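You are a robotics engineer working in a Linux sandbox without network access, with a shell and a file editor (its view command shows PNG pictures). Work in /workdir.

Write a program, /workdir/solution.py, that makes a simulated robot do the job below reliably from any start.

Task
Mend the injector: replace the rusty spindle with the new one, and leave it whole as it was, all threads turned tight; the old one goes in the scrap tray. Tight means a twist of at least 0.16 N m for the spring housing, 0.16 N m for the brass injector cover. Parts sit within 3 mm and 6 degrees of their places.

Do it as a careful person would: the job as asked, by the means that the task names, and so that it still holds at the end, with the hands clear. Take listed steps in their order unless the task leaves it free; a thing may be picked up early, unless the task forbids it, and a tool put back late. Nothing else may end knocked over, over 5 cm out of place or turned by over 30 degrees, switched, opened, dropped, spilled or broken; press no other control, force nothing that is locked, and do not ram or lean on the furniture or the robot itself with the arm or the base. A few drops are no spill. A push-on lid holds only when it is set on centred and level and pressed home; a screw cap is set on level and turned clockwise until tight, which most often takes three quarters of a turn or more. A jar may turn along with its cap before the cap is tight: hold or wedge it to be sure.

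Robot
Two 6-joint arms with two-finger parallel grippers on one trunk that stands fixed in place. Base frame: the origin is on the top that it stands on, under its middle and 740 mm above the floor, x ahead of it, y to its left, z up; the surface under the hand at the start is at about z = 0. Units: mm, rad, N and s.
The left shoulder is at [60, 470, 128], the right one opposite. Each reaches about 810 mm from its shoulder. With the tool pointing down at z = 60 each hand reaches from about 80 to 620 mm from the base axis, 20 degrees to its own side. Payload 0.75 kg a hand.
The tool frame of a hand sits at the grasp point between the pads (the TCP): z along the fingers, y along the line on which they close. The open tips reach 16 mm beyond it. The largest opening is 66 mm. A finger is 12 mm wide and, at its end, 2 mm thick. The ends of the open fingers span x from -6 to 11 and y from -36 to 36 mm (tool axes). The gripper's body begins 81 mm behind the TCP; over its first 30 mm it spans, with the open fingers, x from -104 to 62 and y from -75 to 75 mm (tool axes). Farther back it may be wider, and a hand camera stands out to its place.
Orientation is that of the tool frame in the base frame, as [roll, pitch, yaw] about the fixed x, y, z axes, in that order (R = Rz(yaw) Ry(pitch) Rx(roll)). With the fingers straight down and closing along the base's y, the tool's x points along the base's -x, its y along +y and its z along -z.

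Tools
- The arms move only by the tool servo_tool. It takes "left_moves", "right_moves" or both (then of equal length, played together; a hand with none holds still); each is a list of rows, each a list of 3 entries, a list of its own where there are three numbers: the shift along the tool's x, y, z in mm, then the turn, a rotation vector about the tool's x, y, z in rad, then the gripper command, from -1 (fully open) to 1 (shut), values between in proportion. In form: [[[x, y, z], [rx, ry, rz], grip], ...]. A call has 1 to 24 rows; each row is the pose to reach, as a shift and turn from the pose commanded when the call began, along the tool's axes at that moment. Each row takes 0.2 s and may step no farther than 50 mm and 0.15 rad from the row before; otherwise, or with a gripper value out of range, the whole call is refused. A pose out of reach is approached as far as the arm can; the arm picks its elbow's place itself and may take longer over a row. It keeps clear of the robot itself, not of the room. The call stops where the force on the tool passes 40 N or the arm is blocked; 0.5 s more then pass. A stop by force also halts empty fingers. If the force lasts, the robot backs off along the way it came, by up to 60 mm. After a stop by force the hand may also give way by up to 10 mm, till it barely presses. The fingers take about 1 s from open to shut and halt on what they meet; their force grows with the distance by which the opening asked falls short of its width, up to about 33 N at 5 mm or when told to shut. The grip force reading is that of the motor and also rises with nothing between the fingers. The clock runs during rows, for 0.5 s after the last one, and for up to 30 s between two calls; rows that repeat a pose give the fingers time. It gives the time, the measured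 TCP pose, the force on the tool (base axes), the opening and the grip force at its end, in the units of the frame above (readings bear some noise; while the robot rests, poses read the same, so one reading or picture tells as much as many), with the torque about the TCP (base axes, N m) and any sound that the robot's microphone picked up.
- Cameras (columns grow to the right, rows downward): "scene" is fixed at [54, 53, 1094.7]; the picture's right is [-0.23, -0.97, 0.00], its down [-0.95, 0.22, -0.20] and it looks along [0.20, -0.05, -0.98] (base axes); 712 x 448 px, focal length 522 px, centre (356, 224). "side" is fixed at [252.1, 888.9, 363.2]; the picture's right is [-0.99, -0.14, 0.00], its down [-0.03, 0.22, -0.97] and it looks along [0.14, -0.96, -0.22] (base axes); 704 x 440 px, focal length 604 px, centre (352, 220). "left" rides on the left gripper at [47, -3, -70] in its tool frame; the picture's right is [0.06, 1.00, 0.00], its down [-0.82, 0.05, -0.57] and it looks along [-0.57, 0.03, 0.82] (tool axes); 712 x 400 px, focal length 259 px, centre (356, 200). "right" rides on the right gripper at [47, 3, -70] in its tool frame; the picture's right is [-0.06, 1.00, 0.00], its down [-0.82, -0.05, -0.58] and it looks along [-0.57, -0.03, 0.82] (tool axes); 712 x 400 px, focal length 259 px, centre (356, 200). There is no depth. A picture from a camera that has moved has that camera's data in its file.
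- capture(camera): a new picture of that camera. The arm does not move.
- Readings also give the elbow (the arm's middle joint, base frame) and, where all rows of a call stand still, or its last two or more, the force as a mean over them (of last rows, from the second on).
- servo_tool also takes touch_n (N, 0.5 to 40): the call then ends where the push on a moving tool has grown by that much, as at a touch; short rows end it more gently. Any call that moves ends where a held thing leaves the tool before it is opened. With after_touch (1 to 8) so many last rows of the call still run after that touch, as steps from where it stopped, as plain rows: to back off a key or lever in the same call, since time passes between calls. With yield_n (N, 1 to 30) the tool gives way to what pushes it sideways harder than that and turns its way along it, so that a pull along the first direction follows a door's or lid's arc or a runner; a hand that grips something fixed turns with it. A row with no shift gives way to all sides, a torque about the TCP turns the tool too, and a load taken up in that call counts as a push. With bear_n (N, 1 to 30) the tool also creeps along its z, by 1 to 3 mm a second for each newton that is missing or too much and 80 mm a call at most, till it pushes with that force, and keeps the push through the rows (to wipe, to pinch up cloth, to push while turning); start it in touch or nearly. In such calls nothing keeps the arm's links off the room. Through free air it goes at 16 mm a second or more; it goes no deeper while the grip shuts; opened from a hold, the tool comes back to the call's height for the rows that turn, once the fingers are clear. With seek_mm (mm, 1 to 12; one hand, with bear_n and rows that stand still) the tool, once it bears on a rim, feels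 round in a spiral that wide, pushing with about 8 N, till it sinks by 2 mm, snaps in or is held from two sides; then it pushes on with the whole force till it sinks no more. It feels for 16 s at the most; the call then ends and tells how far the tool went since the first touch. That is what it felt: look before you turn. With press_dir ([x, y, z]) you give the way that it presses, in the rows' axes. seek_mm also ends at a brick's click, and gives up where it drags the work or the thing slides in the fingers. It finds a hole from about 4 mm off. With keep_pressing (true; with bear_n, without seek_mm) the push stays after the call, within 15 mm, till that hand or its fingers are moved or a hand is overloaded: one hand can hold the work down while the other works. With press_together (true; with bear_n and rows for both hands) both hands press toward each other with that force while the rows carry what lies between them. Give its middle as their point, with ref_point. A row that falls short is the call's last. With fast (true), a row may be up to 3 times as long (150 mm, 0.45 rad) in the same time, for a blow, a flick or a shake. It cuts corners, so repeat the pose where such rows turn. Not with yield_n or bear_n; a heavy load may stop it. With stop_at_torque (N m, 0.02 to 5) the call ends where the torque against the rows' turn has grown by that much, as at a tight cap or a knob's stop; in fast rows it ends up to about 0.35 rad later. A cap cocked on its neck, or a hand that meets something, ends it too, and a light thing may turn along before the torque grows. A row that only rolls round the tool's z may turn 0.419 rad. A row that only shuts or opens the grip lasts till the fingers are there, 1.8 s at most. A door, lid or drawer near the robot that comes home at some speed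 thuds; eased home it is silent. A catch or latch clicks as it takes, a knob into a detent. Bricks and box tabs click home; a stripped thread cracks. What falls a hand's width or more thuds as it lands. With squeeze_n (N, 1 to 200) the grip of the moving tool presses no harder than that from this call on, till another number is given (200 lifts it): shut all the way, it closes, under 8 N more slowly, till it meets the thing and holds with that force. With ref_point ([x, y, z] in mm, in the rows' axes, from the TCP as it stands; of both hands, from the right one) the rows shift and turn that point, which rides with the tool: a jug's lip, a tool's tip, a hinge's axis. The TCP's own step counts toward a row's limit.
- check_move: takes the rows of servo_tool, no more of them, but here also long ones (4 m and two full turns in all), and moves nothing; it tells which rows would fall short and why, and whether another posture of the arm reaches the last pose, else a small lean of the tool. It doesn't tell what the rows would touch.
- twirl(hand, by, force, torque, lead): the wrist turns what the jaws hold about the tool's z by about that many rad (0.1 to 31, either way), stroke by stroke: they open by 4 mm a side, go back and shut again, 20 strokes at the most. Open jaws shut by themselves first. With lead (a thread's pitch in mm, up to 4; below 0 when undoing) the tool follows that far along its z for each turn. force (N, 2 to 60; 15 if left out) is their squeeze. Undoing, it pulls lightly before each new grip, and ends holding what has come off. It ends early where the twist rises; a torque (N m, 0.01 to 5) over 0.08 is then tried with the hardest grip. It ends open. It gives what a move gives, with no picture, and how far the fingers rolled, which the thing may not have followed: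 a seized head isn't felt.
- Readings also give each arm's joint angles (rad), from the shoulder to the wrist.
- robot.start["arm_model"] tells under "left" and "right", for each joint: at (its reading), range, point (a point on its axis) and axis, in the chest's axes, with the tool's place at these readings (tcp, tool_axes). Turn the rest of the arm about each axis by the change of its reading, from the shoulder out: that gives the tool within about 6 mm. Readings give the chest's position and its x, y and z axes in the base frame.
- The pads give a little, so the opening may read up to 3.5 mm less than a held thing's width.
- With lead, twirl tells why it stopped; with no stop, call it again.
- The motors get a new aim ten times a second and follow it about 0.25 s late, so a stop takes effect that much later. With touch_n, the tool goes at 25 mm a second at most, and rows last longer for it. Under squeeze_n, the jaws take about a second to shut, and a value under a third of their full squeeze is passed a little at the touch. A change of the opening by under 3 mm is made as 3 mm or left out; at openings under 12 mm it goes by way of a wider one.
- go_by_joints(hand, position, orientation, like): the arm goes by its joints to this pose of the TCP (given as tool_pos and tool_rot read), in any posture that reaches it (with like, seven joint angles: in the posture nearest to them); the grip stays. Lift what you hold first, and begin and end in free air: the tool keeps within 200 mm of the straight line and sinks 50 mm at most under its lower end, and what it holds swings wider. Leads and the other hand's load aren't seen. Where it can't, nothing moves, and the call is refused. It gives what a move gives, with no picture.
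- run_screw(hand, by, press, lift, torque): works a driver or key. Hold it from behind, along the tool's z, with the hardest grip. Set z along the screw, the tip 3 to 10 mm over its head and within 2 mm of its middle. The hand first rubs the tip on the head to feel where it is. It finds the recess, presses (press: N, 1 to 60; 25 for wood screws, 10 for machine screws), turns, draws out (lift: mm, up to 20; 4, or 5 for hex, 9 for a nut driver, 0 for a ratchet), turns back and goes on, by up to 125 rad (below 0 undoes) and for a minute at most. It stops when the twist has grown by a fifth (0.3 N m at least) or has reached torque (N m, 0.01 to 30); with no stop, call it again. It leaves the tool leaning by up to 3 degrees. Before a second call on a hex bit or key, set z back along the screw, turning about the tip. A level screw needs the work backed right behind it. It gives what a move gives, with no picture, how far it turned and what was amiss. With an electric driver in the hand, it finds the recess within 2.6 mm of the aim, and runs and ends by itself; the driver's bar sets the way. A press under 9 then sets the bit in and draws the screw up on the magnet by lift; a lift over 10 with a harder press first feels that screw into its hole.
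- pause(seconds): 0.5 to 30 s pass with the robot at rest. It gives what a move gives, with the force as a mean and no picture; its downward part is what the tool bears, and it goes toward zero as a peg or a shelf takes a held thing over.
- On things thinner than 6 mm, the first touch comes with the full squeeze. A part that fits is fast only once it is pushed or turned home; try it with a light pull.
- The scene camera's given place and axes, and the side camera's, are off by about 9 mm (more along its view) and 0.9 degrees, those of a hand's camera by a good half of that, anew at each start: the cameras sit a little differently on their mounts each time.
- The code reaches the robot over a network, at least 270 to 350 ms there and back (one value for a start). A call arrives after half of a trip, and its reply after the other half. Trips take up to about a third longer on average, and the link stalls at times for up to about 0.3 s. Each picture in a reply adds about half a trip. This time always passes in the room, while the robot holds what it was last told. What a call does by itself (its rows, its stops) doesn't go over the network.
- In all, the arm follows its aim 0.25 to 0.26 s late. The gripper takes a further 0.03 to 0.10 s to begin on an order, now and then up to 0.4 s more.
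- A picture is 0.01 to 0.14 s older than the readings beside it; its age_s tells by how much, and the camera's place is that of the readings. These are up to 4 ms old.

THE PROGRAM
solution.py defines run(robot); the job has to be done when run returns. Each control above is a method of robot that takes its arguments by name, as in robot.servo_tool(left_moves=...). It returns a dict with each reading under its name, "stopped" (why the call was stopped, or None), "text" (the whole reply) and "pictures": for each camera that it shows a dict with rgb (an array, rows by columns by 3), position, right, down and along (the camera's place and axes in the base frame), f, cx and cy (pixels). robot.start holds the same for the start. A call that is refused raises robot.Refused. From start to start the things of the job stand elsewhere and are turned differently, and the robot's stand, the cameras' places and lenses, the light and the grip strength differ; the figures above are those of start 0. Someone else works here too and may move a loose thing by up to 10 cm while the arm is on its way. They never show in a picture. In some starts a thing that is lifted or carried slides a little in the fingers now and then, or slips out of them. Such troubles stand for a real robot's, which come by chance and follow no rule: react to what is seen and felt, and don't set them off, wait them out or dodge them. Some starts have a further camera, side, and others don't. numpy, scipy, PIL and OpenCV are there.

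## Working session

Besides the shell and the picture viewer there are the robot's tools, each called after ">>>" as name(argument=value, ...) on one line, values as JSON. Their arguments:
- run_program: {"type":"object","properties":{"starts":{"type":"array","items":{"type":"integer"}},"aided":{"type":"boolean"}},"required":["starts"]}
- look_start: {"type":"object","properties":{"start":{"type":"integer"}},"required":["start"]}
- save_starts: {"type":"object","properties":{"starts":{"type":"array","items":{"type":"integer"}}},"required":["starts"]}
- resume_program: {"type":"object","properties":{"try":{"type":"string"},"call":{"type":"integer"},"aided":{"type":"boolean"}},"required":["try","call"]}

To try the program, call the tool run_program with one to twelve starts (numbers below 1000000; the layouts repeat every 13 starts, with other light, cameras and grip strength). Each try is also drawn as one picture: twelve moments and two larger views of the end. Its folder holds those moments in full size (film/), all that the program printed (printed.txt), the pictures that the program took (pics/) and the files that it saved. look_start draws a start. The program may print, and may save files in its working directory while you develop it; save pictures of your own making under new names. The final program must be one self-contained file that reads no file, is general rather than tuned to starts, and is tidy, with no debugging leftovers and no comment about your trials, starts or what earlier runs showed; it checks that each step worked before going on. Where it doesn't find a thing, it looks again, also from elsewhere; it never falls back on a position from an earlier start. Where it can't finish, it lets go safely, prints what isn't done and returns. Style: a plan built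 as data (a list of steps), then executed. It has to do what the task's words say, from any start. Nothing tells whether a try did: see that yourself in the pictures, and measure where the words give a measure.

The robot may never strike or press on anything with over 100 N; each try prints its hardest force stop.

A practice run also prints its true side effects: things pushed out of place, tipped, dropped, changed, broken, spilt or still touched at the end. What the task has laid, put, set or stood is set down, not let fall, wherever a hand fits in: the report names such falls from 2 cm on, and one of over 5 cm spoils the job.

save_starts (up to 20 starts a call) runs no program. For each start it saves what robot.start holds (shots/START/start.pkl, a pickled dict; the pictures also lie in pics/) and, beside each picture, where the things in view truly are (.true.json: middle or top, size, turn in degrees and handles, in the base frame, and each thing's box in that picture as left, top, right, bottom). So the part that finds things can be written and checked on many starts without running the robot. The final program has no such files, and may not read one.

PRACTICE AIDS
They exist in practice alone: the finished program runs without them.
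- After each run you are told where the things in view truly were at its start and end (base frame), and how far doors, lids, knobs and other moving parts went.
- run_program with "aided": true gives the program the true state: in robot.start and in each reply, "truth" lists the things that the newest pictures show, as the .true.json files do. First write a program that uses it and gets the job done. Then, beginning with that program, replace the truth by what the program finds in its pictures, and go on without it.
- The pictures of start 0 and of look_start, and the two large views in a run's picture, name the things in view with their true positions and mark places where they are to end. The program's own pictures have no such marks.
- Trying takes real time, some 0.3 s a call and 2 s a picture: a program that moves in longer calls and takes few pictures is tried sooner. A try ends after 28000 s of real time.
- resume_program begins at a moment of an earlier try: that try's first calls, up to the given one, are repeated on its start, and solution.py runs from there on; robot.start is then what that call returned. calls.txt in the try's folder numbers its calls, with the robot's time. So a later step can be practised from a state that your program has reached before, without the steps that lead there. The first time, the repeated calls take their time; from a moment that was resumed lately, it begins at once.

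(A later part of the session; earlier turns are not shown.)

```bash
cd /workdir; ls; ls src dev runs; wc -l src/*; cat dev/build.sh; cat src/10_base* src/05_dbg.txt src/20_view*
```

```text
dev
m0.png
m1.png
m2.png
pics
runs
shots
solution.py
src
src_v0
start0
t1.py
t2.py
dev:
O9_0.pkl
O9_12.pkl
O9_13.pkl
O9_6.pkl
V3.pkl
V9_0.pkl
V9_12.pkl
V9_13.pkl
V9_6.pkl
an1.py
an2.py
ba0.py
ba1.py
build.sh
e1.py
e2.py
e3.py
e4.py
e5.py
ed.py
fitk.py
fitk2.py
k0.py
kin.py
lib0.py
log.py
mont.py
ov.py
ov2.py
probe2.pkl
shapes0.py
show.py
sol.py
t0.py
t1.py
t10.py
t11.py
t2.py
t3.py
t4.py
t5.py
t6.py
t7.py
t8.py
t9.py
x1.py
x2.py
x3.py
x4.py
x5.py
xh.py

runs:
002_start7
003_start0
004_start0
005_start0
006_start0
007_start0
008_start0
008_start1
009_start0
009_start12
009_start13
009_start6
010_start0
010_start12
011_start0
012_start1
012_start10
012_start11
012_start12
012_start2
012_start3
012_start4
012_start5
012_start6
012_start7
012_start8
012_start9
013_start0
014_start0
015_start0
016_start0
016_start3

src:
05_dbg.txt
10_base.py
20_view.py
25_fit.py
30_arm.py
40_things.py
50_find.py
60_space.py
70_bench.py
80_job.py
    5 src/05_dbg.txt
  140 src/10_base.py
  166 src/20_view.py
  116 src/25_fit.py
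  216 src/30_arm.py
  121 src/40_things.py
  115 src/50_find.py
  114 src/60_space.py
  302 src/70_bench.py
  287 src/80_job.py
 1582 total
#!/bin/bash
# usage: build.sh [dev files]
cd /workdir/src
{ cat 10_base.py 05_dbg.txt; for f in [2-9]*.py; do cat $f; done; } > /workdir/dev/sol.py
{ cat /workdir/dev/sol.py; for f in "$@"; do cat /workdir/dev/$f; done; } > /workdir/solution.py
python3 -c "import ast;ast.parse(open('/workdir/solution.py').read())"
"""Replace the rusty spindle of the injector with the new one.

The arm first calibrates itself and its hand camera on the grain of the bench.  Every part is then
found, measured in the hand and checked in its place by fitting its outline to hand pictures.
Units are mm, rad, N and s; the bench top is z = 0.
"""
import itertools
from dataclasses import dataclass

import cv2
import numpy as np
from scipy.optimize import least_squares
from scipy.spatial import ConvexHull
from scipy.spatial.transform import Rotation


class Trouble(Exception):
    """A step did not work out; the message tells why."""


# ---------------------------------------------------------------- geometry

EX, EY, EZ = np.eye(3)
DOWN = np.diag([-1.0, 1.0, -1.0])


def turn(vector):
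    return Rotation.from_rotvec(vector).as_matrix()


def turn_of(matrix):
    return Rotation.from_matrix(matrix).as_rotvec()


def about_z(angle):
    c, s = np.cos(angle), np.sin(angle)
    return np.array([[c, -s, 0], [s, c, 0], [0, 0, 1.0]])


def about_y(angle):
    c, s = np.cos(angle), np.sin(angle)
    return np.array([[c, 0, s], [0, 1.0, 0], [-s, 0, c]])


def length(v):
    return np.linalg.norm(v, axis=-1)


def unit(v):
    v = np.asarray(v, float)
    return v / np.maximum(length(v), 1e-9)[..., None]


def heading(angle):
    return np.array([np.cos(angle), np.sin(angle), 0.0])


def angle_between(a, b):
    return float(np.arctan2(length(np.cross(a, b)), a @ b))


def swing(a, b):
    """The shortest turn that takes the direction a to the direction b."""
    pivot = np.cross(a, b)
    if length(pivot) < 1e-9:
        pivot = np.cross(a, EX if abs(a[0]) < 0.9 else EY)
    return turn(unit(pivot) * angle_between(a, b))


def grid(*axes):
    return np.stack(np.meshgrid(*axes, indexing="ij"), -1).reshape(-1, len(axes)).astype(float)


def spread(half, step):
    count = int(round(half / step))
    return np.arange(-count, count + 1) * step


@dataclass
class Pose:
    """A frame: its origin p and its axes, the columns of R."""
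    p: np.ndarray
    R: np.ndarray

    @property
    def axis(self):
        return self.R[:, 2]

    def __matmul__(self, other):
        return Pose(self.p + self.R @ other.p, self.R @ other.R)

    def inverse(self):
        return Pose(-self.R.T @ self.p, self.R.T)

    def outer(self, points):
        return np.asarray(points, float) @ self.R.T + self.p

    def inner(self, points):
        return (np.asarray(points, float) - self.p) @ self.R

    def moved(self, shift):
        return Pose(self.p + shift, self.R)


def standing(x, y, z=0.0, yaw=0.0):
    return Pose(np.array([x, y, z], float), about_z(yaw))



def ring(radius, z, x=0.0, y=0.0, count=12):
    return np.array([[x, y, z] + radius * heading(2 * np.pi * k / count) for k in range(count)])


def drum(radius, low, high, x=0.0, y=0.0):
    return np.vstack([ring(radius, low, x, y), ring(radius, high, x, y)])


class Solids:
    """Convex pieces, each given by its corners."""

    def __init__(self, pieces):
        self.pieces = pieces
        faces = [np.unique(ConvexHull(corners).equations.round(4), axis=0) for corners in pieces]
        self.starts = np.cumsum([0] + [len(f) for f in faces[:-1]])
        self.faces = np.vstack(faces)

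    def beyond(self, points):
        return points @ self.faces[:, :3].T + self.faces[:, 3]

    def distance(self, points):
        return np.maximum.reduceat(self.beyond(points), self.starts, -1).min(-1)

    def hide(self, points, eye):
        """Which of the points they hide from the eye."""
        near, far = self.beyond(points) + 1, self.beyond(eye) + 1
        crossing = near / np.where(np.abs(near - far) < 1e-6, 1e-6, near - far)
        enter = np.maximum.reduceat(np.where(far < near + 1e-6, crossing, 0), self.starts, -1)
        leave = np.minimum.reduceat(np.where(far < near + 1e-6, 1, crossing), self.starts, -1)
        return (np.maximum(enter, 0) < np.minimum(leave, 1)).any(-1)

import pickle as _pickle, time as _time
np.set_printoptions(suppress=True, precision=2, linewidth=200)
_T0=_time.time()
def trace(*a):
    print(*[('%.2f'%x if isinstance(x,float) else x) for x in a], flush=True)
# ---------------------------------------------------------------- pictures

# Convex pieces of a finger as (x, y outward from its pad, z) in the tool frame.
FINGER_PIECES = (
    [(x, y, z) for xs, ys, z in (((-3, 9), (0, 2.5), 16.5), ((-33, 21), (0, 15), -42)) for x in xs for y in ys],
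    [(x, y, z) for xs, ys, z in (((-20, 22), (0, 18), -38), ((-33, 29), (0, 30), -47), ((-25, 25), (0, 70), -64))
     for x in xs for y in ys])


def sample(image, pixels, outside=0.0):
    """The image's values at the given pixel positions (last axis: column, row)."""
    flat = np.asarray(pixels, np.float32).reshape(-1, 2)
    padded = np.zeros(((len(flat) // 1000 + 1) * 1000, 2), np.float32)
    padded[:len(flat)] = np.clip(flat, -1e4, 1e4)
    values = cv2.remap(image, padded.reshape(-1, 1000, 2), None, cv2.INTER_LINEAR,
                       borderMode=cv2.BORDER_CONSTANT, borderValue=outside)
    return values.reshape((-1,) + image.shape[2:])[:len(flat)].reshape(pixels.shape[:-1] + image.shape[2:])


class View:
    """A picture with the pose of its camera."""

    def __init__(self, picture, camera):
        self.rgb = np.ascontiguousarray(picture["rgb"], np.uint8)
        self.camera = camera
        self.f = float(picture["f"])
        self.centre = np.array([picture["cx"], picture["cy"]], float) - 0.5
        self.clear = np.zeros(self.rgb.shape[:2], np.float32)
        self.clear[2:-2, 2:-2] = 1
        self.arm = self.q = self.tool = None
        self.maps = {}

    def project(self, points):
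        local = self.camera.inner(points)
        return local[..., :2] / np.maximum(local[..., 2:], 3.0) * self.f + self.centre

    def rays(self, pixels):
        flat = (np.asarray(pixels, float) - self.centre) / self.f
        return np.concatenate([flat, np.ones(flat.shape[:-1] + (1,))], -1)

    def hide_fingers(self, width):
        for piece, side in itertools.product(FINGER_PIECES, (1, -1)):
            corners = (np.array(piece) + [0, width / 2 + 0.2, 0]) * [1, side, 1]
            pixels = np.round(self.project(self.tool.outer(corners))).astype(np.int32)
            cv2.fillConvexPoly(self.clear, cv2.convexHull(pixels), 0)

    def plan_view(self, image, corner, size, scale, height=0.0):
        """The image laid out on a level plane; column u, row v shows the point corner + scale * (u, v)."""
        lens = np.array([[self.f, 0, self.centre[0]], [0, self.f, self.centre[1]], [0, 0, 1]])
        plane = np.c_[EX * scale, EY * scale, np.r_[corner, height] - self.camera.p]
        homography = lens @ self.camera.R.T @ plane
        flat = cv2.warpPerspective(image, homography, size, flags=cv2.INTER_LINEAR | cv2.WARP_INVERSE_MAP)
        u, v = np.arange(size[0]), np.arange(size[1])[:, None]
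        flat[homography[2, 0] * u + homography[2, 1] * v + homography[2, 2] <= 1] = 0
        return flat

    def uncovered(self, solids, height):
        """Where the picture shows neither the fingers nor what the solids have above a height."""
        free = self.clear.copy()
        for corners in solids.pieces:
            upper = np.maximum(corners, [-np.inf, -np.inf, height])
            if corners[:, 2].max() > height and self.camera.inner(upper)[:, 2].min() > 5:
                cv2.fillConvexPoly(free, cv2.convexHull(np.round(self.project(upper)).astype(np.int32)), 0)
        return free

    def tinted(self, tint):
        """From 0 to 1: how far each pixel differs from the bench's wood in the way of the tint."""
        if tint not in self.maps:
            redness, blueness, low, high = tint
            red, green, blue = np.moveaxis(np.log((self.rgb + np.float32(8)) / (self.arm.wood + 8)), -1, 0)
            amount = (redness * (red - green) + blueness * (blue - green) - low) / (high - low)
            self.maps[tint] = (np.clip(amount, 0, 1) * np.clip(3 * green + 4.5, 0, 1)).astype(np.float32)
        return self.maps[tint]

    def gradients(self, blur):
        """Products gx gx, gx gy, gy gy of the colour gradients, which tell how strong an edge is in any direction."""
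        if ("edges", blur) not in self.maps:
            logs = cv2.GaussianBlur(np.log(self.rgb.astype(np.float32) + 25), (0, 0), blur)
            mix = np.array([[0.4, 0.4, 0.2], [1.5, -1.5, 0], [0.6, 0.6, -1.2]], np.float32)
            channels = cv2.transform(logs, mix)
            gx, gy = (cv2.Sobel(channels, -1, *order) * (np.hypot(blur, 1.2) / 8) for order in ((1, 0), (0, 1)))
            self.maps["edges", blur] = np.dstack([(gx * gx).sum(2), (gx * gy).sum(2), (gy * gy).sum(2)])
        return self.maps["edges", blur]

    def edge_strength(self, pixels, normals, blur):
        """From 0 to 1: how clearly the picture has an edge with the given normal at each position."""
        xx, xy, yy = np.moveaxis(sample(self.gradients(blur), pixels), -1, 0)
        across = xx * normals[..., 0] ** 2 + 2 * xy * normals[..., 0] * normals[..., 1] + yy * normals[..., 1] ** 2
        strength = np.sqrt(np.maximum(across - 3 * (xx + yy - across), 0))
        return strength / (strength + 0.1)


# ---------------------------------------------------------------- calibration

def grain_features(view):
    """Distinct spots of the bench's grain: their pixels and descriptors."""
    if "grain" not in view.maps:
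        scale = np.clip(view.camera.p[2] / 300, 0.7, 1.2)
        ahead = view.camera.p[:2] + view.camera.axis[:2] * min(view.camera.p[2], 300) * 0.7
        corner = ahead - 330 * scale
        flat = view.plan_view(view.rgb, corner, (660, 660), scale)
        usable = view.plan_view(view.clear, corner, (660, 660), scale) > 0.99
        usable = cv2.erode(usable.astype(np.uint8), np.ones((9, 9), np.uint8))
        grey = cv2.cvtColor(flat, cv2.COLOR_RGB2GRAY)
        grey = cv2.convertScaleAbs(grey, alpha=130 / max(np.median(grey[usable > 0]), 20) if usable.any() else 1)
        points, descriptors = cv2.SIFT_create(1500, contrastThreshold=0.015).detectAndCompute(grey, usable)
        places = np.array([point.pt for point in points]).reshape(-1, 2) * scale + corner
        view.maps["grain"] = (places, view.project(np.c_[places, np.zeros(len(places))]), descriptors)
    return view.maps["grain"]


def shared_grain(first, second):
    """Pixels in two views that show the same spots of the bench top."""
    (places_a, pixels_a, marks_a), (places_b, pixels_b, marks_b) = grain_features(first), grain_features(second)
    none = np.zeros((0, 2)), np.zeros((0, 2))
    if min(len(places_a), len(places_b)) < 20:
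        return none
    pairs = np.array([(best.queryIdx, best.trainIdx)
                      for best, runner_up in cv2.BFMatcher().knnMatch(marks_a, marks_b, k=2)
                      if best.distance < 0.75 * runner_up.distance], int).reshape(-1, 2)
    pairs = pairs[length(places_a[pairs[:, 0]] - places_b[pairs[:, 1]]) < 70]
    if len(pairs) < 15:
        return none
    a, b = pixels_a[pairs[:, 0]], pixels_b[pairs[:, 1]]
    agreeing = cv2.findHomography(a, b, cv2.RANSAC, 1.5)[1]
    if agreeing is None or agreeing.sum() < 15:
        return none
    return a[agreeing.ravel() > 0], b[agreeing.ravel() > 0]


def calibrate(arm, views):
    """Find the arm's errors that make the views agree on the bench top.  Other arms' views stay as they are."""
    matches = [(i, j, *shared_grain(views[i], views[j])) for i, j in itertools.combinations(range(len(views)), 2)
               if arm in (views[i].arm, views[j].arm)]
    matches = [(i, j, a[::len(a) // 80 + 1], b[::len(a) // 80 + 1]) for i, j, a, b in matches if len(a)]
    if len(matches) < 10:
        return False
    first, second = (np.concatenate([np.full(len(match[2]), match[k]) for match in matches]) for k in (0, 1))
    rays = np.concatenate([views[i].rays(a) for i, _, a, _ in matches])
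    seen = np.concatenate([views[j].rays(b)[:, :2] for _, j, _, b in matches])

    def misfit(scaled):
        cameras = [arm.camera_at(view.q, scaled * arm.ERROR_SIZES) if view.arm is arm else view.camera
                   for view in views]
        p, R = np.array([camera.p for camera in cameras]), np.array([camera.R for camera in cameras])
        out = np.einsum("nab,nb->na", R[first], rays)
        spots = p[first] - out * (p[first, 2] / out[:, 2])[:, None]
        local = np.einsum("nab,na->nb", R[second], spots - p[second])
        return np.r_[((local[:, :2] / local[:, 2:] - seen) * views[0].f / 2).ravel(), scaled]

    scaled = arm.errors / arm.ERROR_SIZES
    for tolerance in (3.0, 0.3):
        scaled = least_squares(misfit, scaled, loss="soft_l1", f_scale=tolerance, max_nfev=40).x
    typical = 2 * np.median(length(misfit(scaled)[:-len(scaled)].reshape(-1, 2)))
    trace("calibrate", len(matches), len(rays), typical, scaled * arm.ERROR_SIZES * np.where(arm.ERROR_SIZES < 1, 1e3, 1))
    if typical > 1.2:
        return False
    arm.errors = scaled * arm.ERROR_SIZES
    arm.wood = np.median(np.vstack([sample(cv2.blur(views[j].rgb, (15, 15)), b)
                                    for _, j, _, b in matches if views[j].arm is arm]), 0)
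    for view in views:
        if view.arm is arm:
            view.camera, view.tool = arm.camera_at(view.q), arm.tool_at(view.q)
    return True
```

```bash
cd /workdir; cat src/25_fit* src/30_arm*
```

```text
# ---------------------------------------------------------------- outlines

class Shape:
    """What a thing looks like in its own frame: round drums (low z, high z, radius), circles and straight edges."""

    def __init__(self, step, drums=(), circles=(), edges=()):
        self.step = step
        self.drums = np.array(drums, float).reshape(-1, 3)
        points, tangents = [np.zeros((0, 3))], [np.zeros((0, 3))]
        for x, y, z, radius in circles:
            out = ring(1, 0, count=max(int(2 * np.pi * radius / step), 10))
            points.append([x, y, z] + radius * out)
            tangents.append(np.cross(EZ, out))
        for a, b in np.array(edges, float).reshape(-1, 2, 3):
            points.append(np.linspace(a, b, int(length(b - a) / step) + 2))
            tangents.append(np.tile(unit(b - a), (len(points[-1]), 1)))
        self.points, self.tangents = np.vstack(points), np.vstack(tangents)

    def hides(self, points, eye):
        """Which of the points (own frame) it hides from the eye."""
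        low, high, radius = self.drums.T[:, :, None]
        ray = eye - points
        rise = np.where(np.abs(ray[:, 2]) < 1e-6, 1e-6, ray[:, 2])
        ends = np.array([(low + 0.3 - points[:, 2]) / rise, (high - 0.3 - points[:, 2]) / rise])
        first, last = np.maximum(ends.min(0), 0), np.minimum(ends.max(0), 1)
        x, y = points[:, 0], points[:, 1]
        nearest = np.clip(-(x * ray[:, 0] + y * ray[:, 1]) / (length(ray[:, :2]) ** 2 + 1e-9), first, last)
        return ((first < last) & (np.hypot(x + nearest * ray[:, 0], y + nearest * ray[:, 1]) < radius - 0.3)).any(0)

    def outline(self, eye):
        """Points and tangents of the edges that an eye (own frame) sees."""
        points, tangents = [self.points], [self.tangents]
        distance, bearing = length(eye[:2]), np.arctan2(eye[1], eye[0])
        for (low, high, radius), side in itertools.product(self.drums, (1, -1)):
            if distance > radius + 5 and high - low > 3:
                heights = np.linspace(low + 1, high - 1, int((high - low) / self.step) + 1)
                points.append(radius * heading(bearing + side * np.arccos(radius / distance)) + heights[:, None] * EZ)
                tangents.append(np.tile(EZ, (len(heights), 1)))
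        points, tangents = np.vstack(points), np.vstack(tangents)
        seen = ~self.hides(points, eye)
        return points[seen], tangents[seen]


def traced(shape, pose, view, solids):
    """The outline's points that a view shows, with their pixels and the normals there."""
    points, tangents = shape.outline(pose.inner(view.camera.p))
    places = pose.outer(points)
    pixels = view.project(places)
    along = view.project(pose.outer(points + 0.5 * tangents)) - pixels
    seen = (sample(view.clear, pixels) > 0.99) & (view.camera.inner(places)[:, 2] > 20)
    seen[seen] = ~solids.hide(places[seen], view.camera.p)
    return points[seen], pixels[seen], unit(along[seen])[:, ::-1] * [1, -1]


@dataclass
class Fit:
    pose: Pose
    support: float
    extent: int


def fit_outline(shape, pose, views, solids, frame, freedom, rounds=7):
    """Move a shape from a first guess to where its outline lies on the views' edges.

    freedom is the expected error of the guess, as shifts along and turns about the axes of frame."""
    free = np.flatnonzero(freedom)
    sizes = np.array(freedom, float)[free]
    local = frame.inverse() @ pose

    def posed(scaled):
        change = np.zeros(6)
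        change[free] = scaled * sizes
        return frame @ Pose(change[:3], turn(change[3:])) @ local

    def measure(scaled, offsets, blur):
        """For each outline point, how the freedoms move it along its normal, and the edges along that normal."""
        now, nudged = posed(scaled), [posed(scaled + 0.01 * e) for e in np.eye(len(free))]
        slopes, strengths = [], []
        for view in views:
            points, pixels, normals = traced(shape, now, view, solids)
            slopes.append(np.array([((view.project(other.outer(points)) - pixels) * normals).sum(1) / 0.01
                                    for other in nudged]).T)
            across = pixels[:, None] + offsets[:, None] * normals[:, None]
            strengths.append(view.edge_strength(across, normals[:, None], blur))
        return np.vstack(slopes), np.vstack(strengths)

    scaled = np.zeros(len(free))
    slopes = measure(scaled, np.zeros(1), 1.0)[0]
    if len(slopes) < 12:
        return Fit(pose, 0.0, len(slopes))
    sway = np.sqrt((slopes ** 2).mean(0))
    gap = 1.0
    while np.prod(2 * np.round(2.2 * sway / gap) + 1) > 6000:
        gap *= 1.2
    trials = grid(*[spread(2.2, gap / max(s, 1e-6)) for s in sway])
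    reach = np.ceil(min(np.abs(slopes).sum(1).max() * 2.5, 90)) + 1
    slopes, strengths = measure(scaled, spread(reach, 1), 1.0 if gap < 2 else 2.0)
    keep = np.arange(0, len(slopes), len(slopes) // 500 + 1)
    columns = np.clip(np.round(trials @ slopes[keep].T) + reach, 0, 2 * reach).astype(int)
    scaled = trials[np.argmax(strengths[keep, columns].mean(1) - 0.004 * (trials ** 2).sum(1))]
    offsets = spread(5, 0.5)
    for slack in np.maximum(np.geomspace(2.0, 0.5, rounds), 0.7):
        slopes, strengths = measure(scaled, offsets, 0.8)
        if len(slopes) < 12:
            return Fit(pose, 0.0, len(slopes))
        before, middle, after = strengths[:, :-2], strengths[:, 1:-1], strengths[:, 2:]
        peaks = middle * (middle > before) * (middle >= after)
        places = offsets[1:-1] + 0.25 * (after - before) / np.maximum(2 * middle - before - after, 1e-6) * (peaks > 0)
        weights = peaks ** 2 * np.exp(-0.5 * (places / slack) ** 2)
        weights /= weights.sum(1, keepdims=True) + 0.04
        trust = min(1.0, 150 / len(slopes))
        normal = trust * (slopes.T * weights.sum(1)) @ slopes + np.eye(len(free))
        scaled = scaled + np.linalg.solve(normal, trust * slopes.T @ (weights * places).sum(1) - scaled)
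    return Fit(posed(scaled), float(weights.sum(1).mean()), len(slopes))

# ---------------------------------------------------------------- the arm

UPPER_ARM = np.array([59.55, 0.0, 300.0])
FOREARM = 300.0
HAND = 199.75
JOINT_LOW = np.array([-1.334, -1.7, 0.45, -2.9, 0.3, -2.98])
JOINT_HIGH = np.array([1.334, 1.17, 3.0, 2.9, 2.13, 2.98])
# How far a joint's command is ahead of the joint while it slides backward or forward.
LAG_BACK = np.array([-2.0, -24.0, -6.5, -3.0, -4.0, -3.0]) * 1e-3
LAG_FORTH = np.array([2.0, 3.0, 6.5, 3.0, 4.0, 3.0]) * 1e-3
FULL_OPENING = 66.0


def arm_frames(q):
    """Elbow, wrist and tool pose for the joint angles q, seen from the shoulder."""
    R = about_z(q[0]) @ about_y(q[1])
    elbow = R @ UPPER_ARM
    R = R @ about_y(q[2])
    wrist = elbow + R[:, 2] * FOREARM
    R = R @ about_z(q[3]) @ about_y(q[4]) @ about_z(q[5])
    return elbow, wrist, Pose(wrist + R[:, 2] * HAND, R)


def joints_for(tool):
    """Joint angles (elbow up, wrist bent forward) for a tool pose seen from the shoulder."""
    wrist = tool.p - tool.axis * HAND
    upper, crook = length(UPPER_ARM), np.arctan2(UPPER_ARM[0], UPPER_ARM[2])
    cosine = np.clip((wrist @ wrist - upper ** 2 - FOREARM ** 2) / (2 * upper * FOREARM), -1, 1)
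    bend = np.arccos(cosine)
    waist = np.arctan2(wrist[1], wrist[0])
    shoulder = (np.arctan2(np.hypot(*wrist[:2]), wrist[2]) - crook
                - np.arctan2(FOREARM * np.sin(bend), upper + FOREARM * cosine))
    M = (about_z(waist) @ about_y(shoulder + bend + crook)).T @ tool.R
    return np.array([waist, shoulder, bend + crook, np.arctan2(M[1, 2], M[0, 2]),
                     np.arccos(np.clip(M[2, 2], -1, 1)), np.arctan2(M[2, 1], -M[2, 0])])


def within_limits(q):
    return bool(np.all((q > JOINT_LOW) & (q < JOINT_HIGH)))


def picture_pose(picture):
    axes = np.array([picture["right"], picture["down"], picture["along"]], float).T
    return Pose(np.array(picture["position"], float), Rotation.from_matrix(axes).as_matrix())


class Arm:
    """One arm.  Poses given to it and taken from it are true ones, as far as it is calibrated."""

    # Expected size of the errors: joint zeros, camera turn, camera shift, base lean, base shift.
    ERROR_SIZES = np.array([0.02] + [0.04] * 4 + [0.02] + [0.01] * 3 + [7.0] * 3 + [0.003] * 2 + [30.0] * 2)
    TIP = (3, 0, 16)

    def __init__(self, robot, side):
        self.robot, self.side = robot, side
        self.shoulder = np.array(robot.start["chest position"]) + robot.start["arm_model"][side]["point"][1]
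        self.errors = np.zeros(len(self.ERROR_SIZES))
        self.wood = None
        self.lag = np.zeros(6)
        self.opening = FULL_OPENING
        self.read(robot.start)
        self.mount = self.read_tool().inverse() @ picture_pose(robot.start["pictures"][side])
        self.home = self.q.copy()

    # -- where it is

    def read(self, reply):
        self.reply = reply
        self.q = joints_for(self.read_tool().moved(-self.shoulder))
        self.width = float(reply[self.side + "_grip_width"])

    def read_tool(self):
        return Pose(np.array(self.reply[self.side + "_tool_pos"], float),
                    Rotation.from_euler("xyz", self.reply[self.side + "_tool_rot"]).as_matrix())

    def base(self, errors=None):
        errors = self.errors if errors is None else errors
        return Pose(self.shoulder + [errors[14], errors[15], 0], turn([errors[12], errors[13], 0]))

    def tool_at(self, q, errors=None):
        errors = self.errors if errors is None else errors
        return self.base(errors) @ arm_frames(q + errors[:6])[2]

    def camera_at(self, q, errors=None):
        errors = self.errors if errors is None else errors
        return self.tool_at(q, errors) @ Pose(self.mount.p + errors[9:12], turn(errors[6:9]) @ self.mount.R)

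    @property
    def tool(self):
        return self.tool_at(self.q)

    def joints(self, tool):
        return joints_for(self.base().inverse() @ tool) - self.errors[:6]

    def twist(self):
        """The torque read about the tool's z."""
        return float(np.array(self.reply[self.side + "_wrist_torque"]) @ self.tool.axis)

    def look(self):
        picture = self.robot.capture(camera=self.side)["pictures"][self.side]
        q = joints_for((picture_pose(picture) @ self.mount.inverse()).moved(-self.shoulder))
        view = View(picture, self.camera_at(q))
        view.arm, view.q, view.tool = self, q, self.tool_at(q)
        view.hide_fingers(self.width)
        return view

    # -- moving

    def send(self, aims, free=True, **options):
        """Command a run of joint angles.  In free air the lag is known to stay within its band."""
        start = self.q + self.lag
        origin = arm_frames(start)[2].inverse()
        grip = float(np.clip(1 - 2 * self.opening / FULL_OPENING, -1, 1))
        poses = [origin @ arm_frames(aim)[2] for aim in aims]
        turns = [turn_of(pose.R) for pose in poses]
        rows = [[pose.p.tolist(), vector.tolist(), grip] for pose, vector in zip(poses, turns)]
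        self.read(self.robot.servo_tool(**{self.side + "_moves": rows}, **options))
        stopped = self.reply["stopped"]
        self.lag = aims[-1] - self.q
        if stopped:
            self.lag = np.zeros(6)
        elif free:
            self.lag = np.clip(self.lag, LAG_BACK, LAG_FORTH)
        return stopped

    def follow(self, path, pace, free=True):
        """Run along a path of joint angles at up to pace mm a row, leading each joint by its friction."""
        path = np.vstack([self.q, path])
        poses = [arm_frames(q)[2] for q in path]
        gaps = [max(length(b.p - a.p), 300 * length(turn_of(a.R.T @ b.R)), 1e-6)
                for a, b in zip(poses, poses[1:])]
        way = np.r_[0, np.cumsum(gaps)]
        count = int(np.ceil(way[-1] / pace))
        marks = np.arange(1, count + 1) * way[-1] / count
        if count > 2:
            marks = np.r_[marks[0] / 3, marks[:-1], way[-1] - marks[0] / 3, way[-1]]
        points = np.array([np.interp(marks, way, column) for column in path.T]).T
        for chunk in np.array_split(points, -(-len(points) // 24)):
            lag, last, aims = self.lag, self.q, []
            moving = np.abs(chunk - self.q).max(0) > 4e-4
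            for q in chunk:
                ahead = np.where(q > last, LAG_FORTH, LAG_BACK)
                lag = np.where(moving, lag + np.clip(400 * np.abs(q - last), 0, 1) * (ahead - lag), lag)
                aims.append(q + lag)
                last = q
            stopped = self.send(self.thinned(aims), free)
            if stopped:
                raise Trouble(f"the {self.side} arm was stopped: {stopped}")
            if free and length(arm_frames(self.q)[2].p - arm_frames(last)[2].p) > 30:
                raise Trouble(f"the {self.side} arm fell short")

    def thinned(self, aims):
        """The aims, with a halfway point before the first if that is too long a step."""
        step = arm_frames(self.q + self.lag)[2].inverse() @ arm_frames(aims[0])[2]
        if len(aims) < 24 and (length(step.p) > 40 or length(turn_of(step.R)) > 0.12):
            return [(self.q + self.lag + aims[0]) / 2] + aims
        return aims

    def line(self, start, goal):
        """Joint angles along the straight line between two tool poses."""
        vector = turn_of(goal.R @ start.R.T)
        count = int(max(length(goal.p - start.p) / 12, length(vector) / 0.08)) + 1
        return np.array([self.joints(Pose(start.p + (goal.p - start.p) * k, turn(vector * k) @ start.R))
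                         for k in np.arange(1, count + 1) / count])

    def glide(self, goal, pace=12, free=True):
        path = self.line(self.tool, goal)
        if np.abs(np.diff(np.vstack([self.q, path]), axis=0)).max() > 0.5:
            raise Trouble(f"the {self.side} arm cannot go straight there")
        self.follow(path, pace, free)

    def settle(self, goal, point=(0, 0, 16), across=0.6, along=1.2, lean=0.015, tries=7):
        """Nudge single joints till a point of the tool (in its frame) is where the goal pose has it."""
        target = goal.outer(point)
        scale = np.array([across, across, along, lean, lean, 0.05])

        def miss(q):
            tool = self.tool_at(q)
            return np.r_[target - tool.outer(point), turn_of(goal.R @ tool.R.T)] / scale

        for _ in range(tries):
            error = miss(self.q)
            if length(error[:2]) < 1 and np.abs(error[2:]).max() < 1:
                return True
            effect = np.array([error - miss(self.q + 1e-3 * e) for e in np.eye(6)]).T / 1e-3
            options = []
            for chosen in itertools.product([False, True], repeat=6):
                chosen = np.array(chosen)
                if chosen.any():
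                    step = np.zeros(6)
                    step[chosen] = np.linalg.lstsq(effect[:, chosen], error, rcond=None)[0]
                    slack = np.where(step > 0, LAG_FORTH, LAG_BACK) - self.lag
                    scatter = chosen * (1.2e-3 + 0.1 * np.abs(slack)) * length(effect.T)
                    options.append((np.sum((error - effect @ step) ** 2) + np.sum(scatter ** 2),
                                    step + chosen * slack))
            change = min(options, key=lambda option: option[0])[1]
            count = int(np.abs(change).max() / 0.03) + 2
            if self.send([self.q + self.lag + change * (k + 1) / count for k in range(count)]):
                raise Trouble(f"the {self.side} arm was stopped: {self.reply['stopped']}")
        return length(miss(self.q)[:3]) < 2

    def relax(self):
        """Stop pressing on whatever the hand touches."""
        self.send([self.q + (LAG_BACK + LAG_FORTH) / 4] * 2, free=False)

    def grip(self, opening):
        self.opening = min(opening, FULL_OPENING)
        self.send([self.q + self.lag] * 2, free=False)

    def roll(self, angle, step=0.3, **options):
        """Turn the last joint alone to an angle; tells why it stopped short, if it did."""
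        start = self.q + self.lag
        count = min(int(abs(angle - start[5]) / step) + 1, 24)
        return self.send(np.linspace(start, np.r_[start[:5], angle], count + 1)[1:], free=False, **options)
```

```bash
cd /workdir; cat src/40_things* src/50_find*
```

```text
# ---------------------------------------------------------------- the things

# Tints: weights of redness and blueness against the bench's wood, and the range over which the tint sets in.
PALE, LIGHT_WOOD, BLUE = (-1, 1, 0.3, 0.48), (-1, 1, 0.2, 0.34), (-1, 1, 0.75, 1.0)
RED, RUST, BRASS, BRONZE = (1, 0, 0.3, 0.45), (1, 0, 0.08, 0.22), (0, -1, 0.1, 0.35), (1, -1, 0.1, 0.3)


def rectangle(a, b, z, cut):
    """The four edges of a level rectangle with half sides a and b, without its corners."""
    return ([((cut - a, side * b, z), (a - cut, side * b, z)) for side in (1, -1)]
            + [((side * a, cut - b, z), (side * a, b - cut, z)) for side in (1, -1)])


def yawed(pose, count, span=2 * np.pi):
    return [standing(0, 0, yaw=span * k / count) @ pose for k in range(count)]


@dataclass(eq=False)
class Thing:
    """Its outline, its convex pieces, the points (core) that show its tint, and the ways it rests at the origin."""
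    name: str
    shape: Shape
    pieces: list
    tint: tuple
    core: np.ndarray
    rests: list
    cell: float
    height: float

    def middle(self, pose):
        return pose.outer([0, 0, self.height / 2])


class Part(Thing):
    """A round part of the injector, with its foot at the origin.

    seat is the foot's height when the part is in place and mouth the height where it starts to go on.  The pad
    point of the tool takes it at one of the heights holds, best at the first.  It lies with its middle at the
    height lying[0], tipped by the angle lying[1]."""

    def __init__(self, name, drums, rims, tint, seat, mouth, pad, holds, lying, threaded=False):
        height, widest = max(z for z, _ in rims), max(radius for _, _, radius in drums)
        core = [[0, 0, z] for low, high, _ in drums for z in np.linspace(low, high, 3)]
        core += [point for low, high, radius in drums if radius > 6
                 for point in ring(0.75 * radius, (low + high) / 2, count=5)]
        tipped = about_y(-lying[1])
        super().__init__(name, Shape(widest / 11, drums, [(0, 0, z, radius) for z, radius in rims]),
                         [drum(radius, low, high) for low, high, radius in drums], tint, np.array(core),
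                         [standing(0, 0)] + yawed(Pose(lying[0] * EZ - tipped[:, 2] * height / 2, tipped), 24),
                         max(2.5, widest / 4.5), height)
        self.seat, self.mouth, self.pad, self.holds, self.threaded = seat, mouth, np.array(pad), holds, threaded

    def diameter(self, z):
        return 2 * max(radius for low, high, radius in self.shape.drums if low <= z <= high)

    def skin(self):
        """Points all over it."""
        return np.vstack([ring(share * radius, z, count=count) for low, high, radius in self.shape.drums
                          for z in np.linspace(low, high, 4) for share, count in ((0, 1), (1, 8))])

    def held(self, height, slant):
        """Its pose in the tool frame when it is taken at a height, with its axis slanting from the fingers."""
        R = DOWN @ about_y(-slant)
        return Pose(self.pad - R[:, 2] * height, R)

    def resting(self, place, R):
        """Its pose with the axes R when it touches the level of a place, with its middle over the place."""
        lowest = (np.vstack(self.pieces) @ R[2]).min()
        return Pose(np.r_[place[:2] - R[:2, 2] * self.height / 2, place[2] - lowest], R)


STAND = Thing(
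    "injector",
    Shape(2.5, [(61, 72, 23.6), (74, 82, 20.1), (84, 90.5, 13.8)],
          [(0, 0, 93.8, 5.6), (0, 0, 90.4, 3.3), (0, 0, 92.4, 13.7), (0, 0, 82, 20), (0, 0, 73.5, 20.2)]
          + [(x, 0, 66, 7) for x in (-42, 42)] + [(x, y, 14, 5.4) for x in (-62, 62) for y in (-37, 37)],
          rectangle(70, 44.6, 10, 4) + rectangle(56, 23.1, 61, 17)),
    [grid((-70, 70), (-45, 45), (0, 14)), grid((-56, 56), (-23, 23), (0, 66)), grid((-9, 9), (-50, 50), (52, 70)),
     drum(23.6, 60, 73), drum(20, 70, 84), drum(13.8, 80, 94)],
    RUST, grid((-50, -20, 20, 50), (-37, 37), [10]), yawed(standing(0, 0), 24, np.pi), 4.0, 94)
TRAY = Thing(
    "scrap tray", Shape(3, edges=rectangle(64.5, 49.5, 24.2, 10)),
    [grid((x - 3, x + 3), (-50, 50), (0, 28)) for x in (-62, 62)]
    + [grid((-65, 65), (y - 3, y + 3), (0, 28)) for y in (-47, 47)] + [grid((-65, 65), (-50, 50), (0, 4))],
    RED, grid((-52, 0, 52), (-37, 0, 37), [15]), yawed(standing(0, 0), 24, np.pi), 4.0, 28)
BLOCK = Thing(
    "spindle block", Shape(3, circles=[(x, 0, 30, 4) for x in (-25, 25)], edges=rectangle(55, 25, 29.5, 3)),
    [grid((-55, 55), (-25, 25), (0, 30))],
    LIGHT_WOOD, grid((-48, -12, 12, 48), (-18, 18), [30]), yawed(standing(0, 0), 24, np.pi), 4.0, 30)
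LEAFLET = Thing(
    "leaflet",
    Shape(8, edges=[((-210, y, z), (210, y, z)) for y, z in ((-96, 4), (57, 265))]
          + [((x, -96, 4), (x, 57, 265)) for x in (-210, 210)]),
    [np.array([(x, y, z) for x in (-210, 210) for y, z in ((-98, 0), (55, 266), (62, 266), (97, 0))])],
    PALE, np.array([(x, -96 + 153 * k, 265 * k) for x in (-195, -100, 0, 100, 195) for k in (0.06, 0.35, 0.65, 0.94)]),
    yawed(standing(0, 0), 90), 8.0, 265)
TRAY_FLOOR = 4.0
# Places on the tray's floor and on the stand's plate where a part can come to rest.
LEDGES = {TRAY: grid(spread(48, 3), spread(33, 3), [TRAY_FLOOR]), STAND: grid(spread(66, 3), spread(42, 3), [10])}
THREAD_LENGTH, THREAD_TURNS = 5.0, 3.0

WIDE_PAD, TIP_PAD = (0, 0, 3), (3, 0, 11.5)
COVER = Part("brass injector cover", [(1, 56, 23.9), (56, 77, 24.2)], [(1, 23.9), (77, 24), (80, 21.7)],
             BRASS, 74, 148, WIDE_PAD, (61, 48), (24, np.pi / 2), threaded=True)
HOUSING = Part("spring housing", [(1.5, 61, 18.1), (61, 64, 15.6)], [(1.5, 18), (61, 18.2), (64, 15.6)],
               PALE, 84, 141, WIDE_PAD, (47, 38), (18, np.pi / 2), threaded=True)
COLLAR = Part("bronze spring collar", [(0.8, 9.4, 10.6)], [(0.8, 10.5), (10, 10.6), (9.2, 5.4)],
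              BRONZE, 130, 139, TIP_PAD, (7.5, 5.5), (10.6, np.pi / 2))
SPRING = Part("blue pressure spring", [(1.6, 22.8, 9.7)], [(1.6, 9.6), (23.4, 9.7), (22.6, 6.1)],
              BLUE, 105, 139, TIP_PAD, (12.5,), (9.7, np.pi / 2))
RUSTY_SPINDLE, NEW_SPINDLE = (
    Part(name, [(1, 30, 3), (30.5, 40.5, 10), (40.5, 73, 4.9)],
         [(1, 2.8), (30.5, 10), (40.5, 10), (41, 4.9), (73, 4.9), (75, 3.3)],
         tint, 64, 94, TIP_PAD, (54, 62, 69, 37), (10.4, 1.728))
    for name, tint in (("rusty spindle", RUST), ("new spindle", PALE)))

# The robot's own trunk and arm bases.
ROBOT_PIECES = [drum(72, 0, 60), drum(60, 60, 120), np.vstack([ring(50, 120), ring(50, 640, x=-200)])] + [
    piece for y in (470, -470) for piece in (drum(120, 0, 25, 60, y), drum(70, 0, 170, 60, y))]


# ---------------------------------------------------------------- finding things

SEEN = 0.45


def is_upright(pose):
    return pose.axis[2] > 0.9


def fit_resting(thing, pose, views, solids, slack, rounds=7):
    """Fit a thing that rests near the given pose, within about slack mm."""
    size = length(thing.shape.points - [0, 0, thing.height / 2]).max()
    freedom = [slack, slack, 0.7 if len(views) > 1 else 0.1, 0, 0, 0]
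    if not is_upright(pose):
        freedom[4:] = 0.02 * (len(views) > 1), slack / size
    elif not isinstance(thing, Part):
        freedom[5] = slack / size
    frame = Pose(thing.middle(pose), about_z(np.arctan2(pose.axis[1], pose.axis[0])))
    return fit_outline(thing.shape, pose, views, solids, frame, freedom, rounds)


def tint_shown(thing, pose, views, solids):
    """The share of the thing's core that has its tint in the views."""
    places = pose.outer(thing.core)
    shown = weight = 0.0
    for view in views:
        pixels = view.project(places)
        free = sample(view.clear, pixels) * ~solids.hide(places, view.camera.p)
        shown, weight = shown + free @ sample(view.tinted(thing.tint), pixels), weight + free.sum()
    return shown / (weight + 1)


def tinted_poses(thing, rests, views, solids, centre, radius, count=30):
    """Resting poses around a centre where the views agree best on the thing's tint."""
    size, corner = (int(2 * radius / thing.cell),) * 2, np.asarray(centre[:2], float) - radius
    images = [np.dstack([view.tinted(thing.tint), np.ones_like(view.clear)])
              * (0.25 + 0.75 * view.uncovered(solids, 0))[..., None] for view in views]
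    layers, found = {}, []
    for rest in rests:
        score = 0
        for x, y, z in np.round(rest.outer(thing.core) / thing.cell).astype(int):
            if z not in layers:
                total = sum(view.plan_view(image * view.uncovered(solids, z * thing.cell)[..., None],
                                           corner, size, thing.cell, z * thing.cell)
                            for view, image in zip(views, images))
                layers[z] = total[..., 0] / (total[..., 1] + 0.5)
            score = score + np.roll(layers[z], (-y, -x), (0, 1)) / len(thing.core)
        score = cv2.blur(score, (3, 3))
        score -= cv2.blur(score, (31, 31))
        peaks = np.argwhere((score == cv2.dilate(score, np.ones((7, 7)))) & (score > 0.04))
        found += [(score[v, u], rest.moved(np.r_[corner + thing.cell * np.array([u, v]), 0])) for v, u in peaks]
    chosen = []
    for _, pose in sorted(found, key=lambda item: -item[0]):
        alike = [other for other in chosen if length(thing.middle(pose) - thing.middle(other)) < 8 * thing.cell]
        if (len(alike) < 6 and all(length(turn_of(pose.R @ other.R.T)) > 0.4 for other in alike)
                and solids.distance(thing.middle(pose)) > 0):
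            chosen.append(pose)
        if len(chosen) == count:
            break
    return chosen


def edged_poses(thing, views, solids, places, count=4):
    """Resting poses at the places whose outlines lie best on the edges in the nearest views."""
    middle = places.mean(0)
    nearest = sorted(views, key=lambda view: length(view.camera.p - middle))[:4]
    found = []
    for rest in thing.rests:
        score, extent = np.zeros(len(places)), 20
        for view in nearest:
            points, _, normals = traced(thing.shape, rest.moved(middle), view, solids)
            some = slice(None, None, len(points) // 50 + 1)
            pixels = view.project(rest.outer(points[some]) + places[:, None])
            score += view.edge_strength(pixels, normals[some], 2.0).sum(1)
            extent += pixels.shape[1]
        found.append((score.max() / extent, rest.moved(places[score.argmax()])))
    return [pose for _, pose in sorted(found, key=lambda item: -item[0])[:count]]


def best_of(thing, guesses, views, solids):
    """The pose near one of the guesses in which the views show a thing, or None."""
    def merit(fit):
        return (fit.support * fit.extent / (fit.extent + 40)
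                * min(1.0, 0.4 + 3 * tint_shown(thing, fit.pose, views, solids)))

    fits = []
    for pose in guesses:
        clearest = sorted(views, key=lambda view: -len(traced(thing.shape, pose, view, solids)[0])
                          / length(view.camera.p - pose.p))
        fits.append(fit_resting(thing, pose, clearest[:4], solids, 1.5 * thing.cell, rounds=3))
    fits = [fit_resting(thing, fit.pose, views, solids, thing.cell) for fit in sorted(fits, key=merit)[-3:]]
    best = max(fits, key=merit, default=None)
    trace("search", thing.name, [(thing.middle(f.pose).round(), round(f.support, 2), round(merit(f), 2)) for f in fits])
    return best.pose if best and merit(best) > 0.4 else None


def bare_places(views, centre, radius=400, cell=2.0):
    """Points around a centre with bare bench all round them: only there do two views show the same grain."""
    size, corner = (int(2 * radius / cell),) * 2, np.asarray(centre[:2], float) - radius
    grains = []
    for view in views:
        grey = np.log(cv2.cvtColor(view.rgb, cv2.COLOR_RGB2GRAY) + np.float32(20))
        flat = view.plan_view(cv2.GaussianBlur(grey, (0, 0), 0.7), corner, size, cell)
        grain = cv2.GaussianBlur(flat, (0, 0), 1.0) - cv2.GaussianBlur(flat, (0, 0), 4.0)
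        usable = cv2.erode(view.plan_view(view.clear, corner, size, cell), np.ones((15, 15)))
        grains.append((view.camera.p, grain, usable / np.sqrt(cv2.blur(grain * grain, (13, 13)) + 1e-5)))
    agreement = np.zeros(size, np.float32)
    for (eye_a, grain_a, weight_a), (eye_b, grain_b, weight_b) in itertools.combinations(grains, 2):
        if length(eye_a - eye_b) > 80:
            agreement = np.maximum(agreement, cv2.blur(grain_a * grain_b, (13, 13)) * weight_a * weight_b)
    room = cv2.distanceTransform(cv2.medianBlur((agreement > 0.75).astype(np.uint8), 7), cv2.DIST_L2, 5) * cell
    rows, columns = np.nonzero(room[::5, ::5] > 35)
    return np.c_[corner + 5 * cell * np.c_[columns, rows], np.zeros(len(rows))], room[::5, ::5][rows, columns]
```

```bash
cd /workdir; cat src/60_space*
```

```text
# ---------------------------------------------------------------- room for the hand

TRAVEL_FLOOR = 80.0  # no loose thing is taller
TRAVEL_ROOM = 15.0
PLAY = 14.0  # how much wider than a part the fingers open
YAWS = np.arange(24) * np.pi / 12

# Balls (x, y, z, radius) round the gripper's rail, its two camera housings and the wrist, in the tool frame.
BODY_BALLS = ([(x, y, -92, 20) for x in (-20, 20) for y in (-64, -32, 0, 32, 64)]
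              + [(48, 0, -86, 24), (42, 0, -115, 26), (-55, 0, -110, 30)]
              + [(x, y, z, 30) for x, z in ((-95, -125), (-75, -155)) for y in (-15, 15)]
              + [(0, 0, z, 45) for z in (-130, -165, -200)])


def hand_balls(opening):
    finger = [(x, y, 16.5 - 58.5 * k, 0.5) for k in np.linspace(0, 1, 10)
              for x in np.linspace(-2 - 28 * k, 8 + 12 * k, 4) for y in (0, 2.5 + 12.5 * k)]
    finger = np.array(finger + [(x, 12, -62, 20) for x in (-14, 10)]) + [0, opening / 2, 0, 0]
    return np.vstack([finger, finger * [1, -1, 1, 1], BODY_BALLS])


def spins(pose):
    """The poses of a round part that look like the given one and have a level y axis."""
    if is_upright(pose):
        return [Pose(pose.p, about_z(yaw)) for yaw in YAWS]
    side = unit(np.cross(EZ, pose.axis))
    return [Pose(pose.p, np.c_[np.cross(y, pose.axis), y, pose.axis]) for y in (side, -side)]


class Space:
    """Where an arm can be among the solids, with its fingers at an opening and a load (points, tool frame)."""

    def __init__(self, arm, solids, opening, load=()):
        self.arm, self.solids = arm, solids
        self.balls = np.vstack([hand_balls(opening)] + [np.r_[point, 0] for point in load])

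    def gaps(self, q, floor=0.0):
        """How far each ball of the hand and the forearm is from the solids and from the floor."""
        elbow, wrist, tool = arm_frames(q + self.arm.errors[:6])
        centres = self.arm.base().outer(np.vstack([tool.outer(self.balls[:, :3]), np.linspace(elbow, wrist, 8)]))
        return np.minimum(self.solids.distance(centres), centres[:, 2] - floor) - np.r_[self.balls[:, 3], [45] * 8]

    def strain(self, q):
        """How awkward a posture is; infinite beyond the joints' limits."""
        if not within_limits(q):
            return np.inf
        tightness = np.maximum(0.3 - np.minimum(q - JOINT_LOW, JOINT_HIGH - q), 0).sum()
        return 5 * tightness + abs(q[3]) + 0.5 * abs(q[5]) + 3 * max(0.8 - q[4], 0)

    def cost(self, tool):
        """How awkward and crowded it is to come straight down to a tool pose; infinite if it cannot be done."""
        path = [self.arm.joints(tool.moved(EZ * rise)) for rise in (0, 20, 45, 90)]
        if not all(within_limits(q) for q in path):
            return np.inf
        crowding = 0.0
        for q in path:
            gaps = self.gaps(q)
            if gaps.min() < 0:
                return np.inf
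            crowding = max(crowding, np.log1p(np.exp(-gaps / 4).sum()))
        return self.strain(path[0]) + 2 * crowding

    def cheapest(self, poses, hold):
        """The least cost of having a held part at one of the poses, and that pose."""
        return min(((self.cost(pose @ hold.inverse()), pose) for pose in poses), key=lambda option: option[0])

    def above(self, tool):
        """The lowest pose straight above a tool pose that has room to travel."""
        best, most = tool, -np.inf
        for rise in range(0, 220, 5):
            q = self.arm.joints(tool.moved(EZ * rise))
            if rise and not within_limits(q):
                break
            room = self.gaps(q, TRAVEL_FLOOR).min()
            if room > most + 0.5:
                best, most = tool.moved(EZ * rise), room
            if room >= TRAVEL_ROOM:
                break
        return best

    def route(self, goal):
        """Joint angles from here to a tool pose: the shoulder lifts the hand as far as the way across needs."""
        start, end = self.arm.q, self.arm.joints(goal)
        best, most = None, 4.0
        for lift in np.outer([0, 0.05, 0.1, 0.17, 0.25, 0.35, 0.5], np.eye(6)[1]):
            across = np.linspace(start - lift, end - lift, 20)
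            room = min(self.gaps(q, TRAVEL_FLOOR).min() for q in across)
            if room > most:
                best, most = np.vstack([across, end]), room
            if room > TRAVEL_ROOM - 4:
                break
        if best is None or not within_limits(end):
            raise Trouble(f"there is no clear way for the {self.arm.side} arm")
        return best

    def viewpoints(self, target, height, count, lean_cost):
        """Tool poses, with the fingertips no lower than a height, that show a point from different sides."""
        options = []
        for yaw, lean, rise in itertools.product(YAWS, (0, -0.45, 0.45, -0.9, 0.9), (0, 35, 80)):
            R = about_z(yaw) @ about_y(lean) @ DOWN
            tool = Pose(target - R[:, 2] * (16 + (height + rise - target[2]) / np.cos(lean)), R)
            q = self.arm.joints(tool)
            if within_limits(q) and self.gaps(q, TRAVEL_FLOOR).min() > TRAVEL_ROOM - 2:
                eye = self.arm.camera_at(q).p
                cost = 8 * self.strain(q) + 1.5 * rise + lean_cost * lean ** 2
                options.append((eye, cost + 150 * self.solids.hide(target[None], eye)[0], tool))
        chosen = []
        while options and len(chosen) < count:
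            merits = [min([length(eye - other) for other, _, _ in chosen], default=0) - cost
                      for eye, cost, _ in options]
            chosen.append(options.pop(int(np.argmax(merits))))
        return sorted((tool for _, _, tool in chosen), key=lambda tool: self.arm.joints(tool)[5])
```

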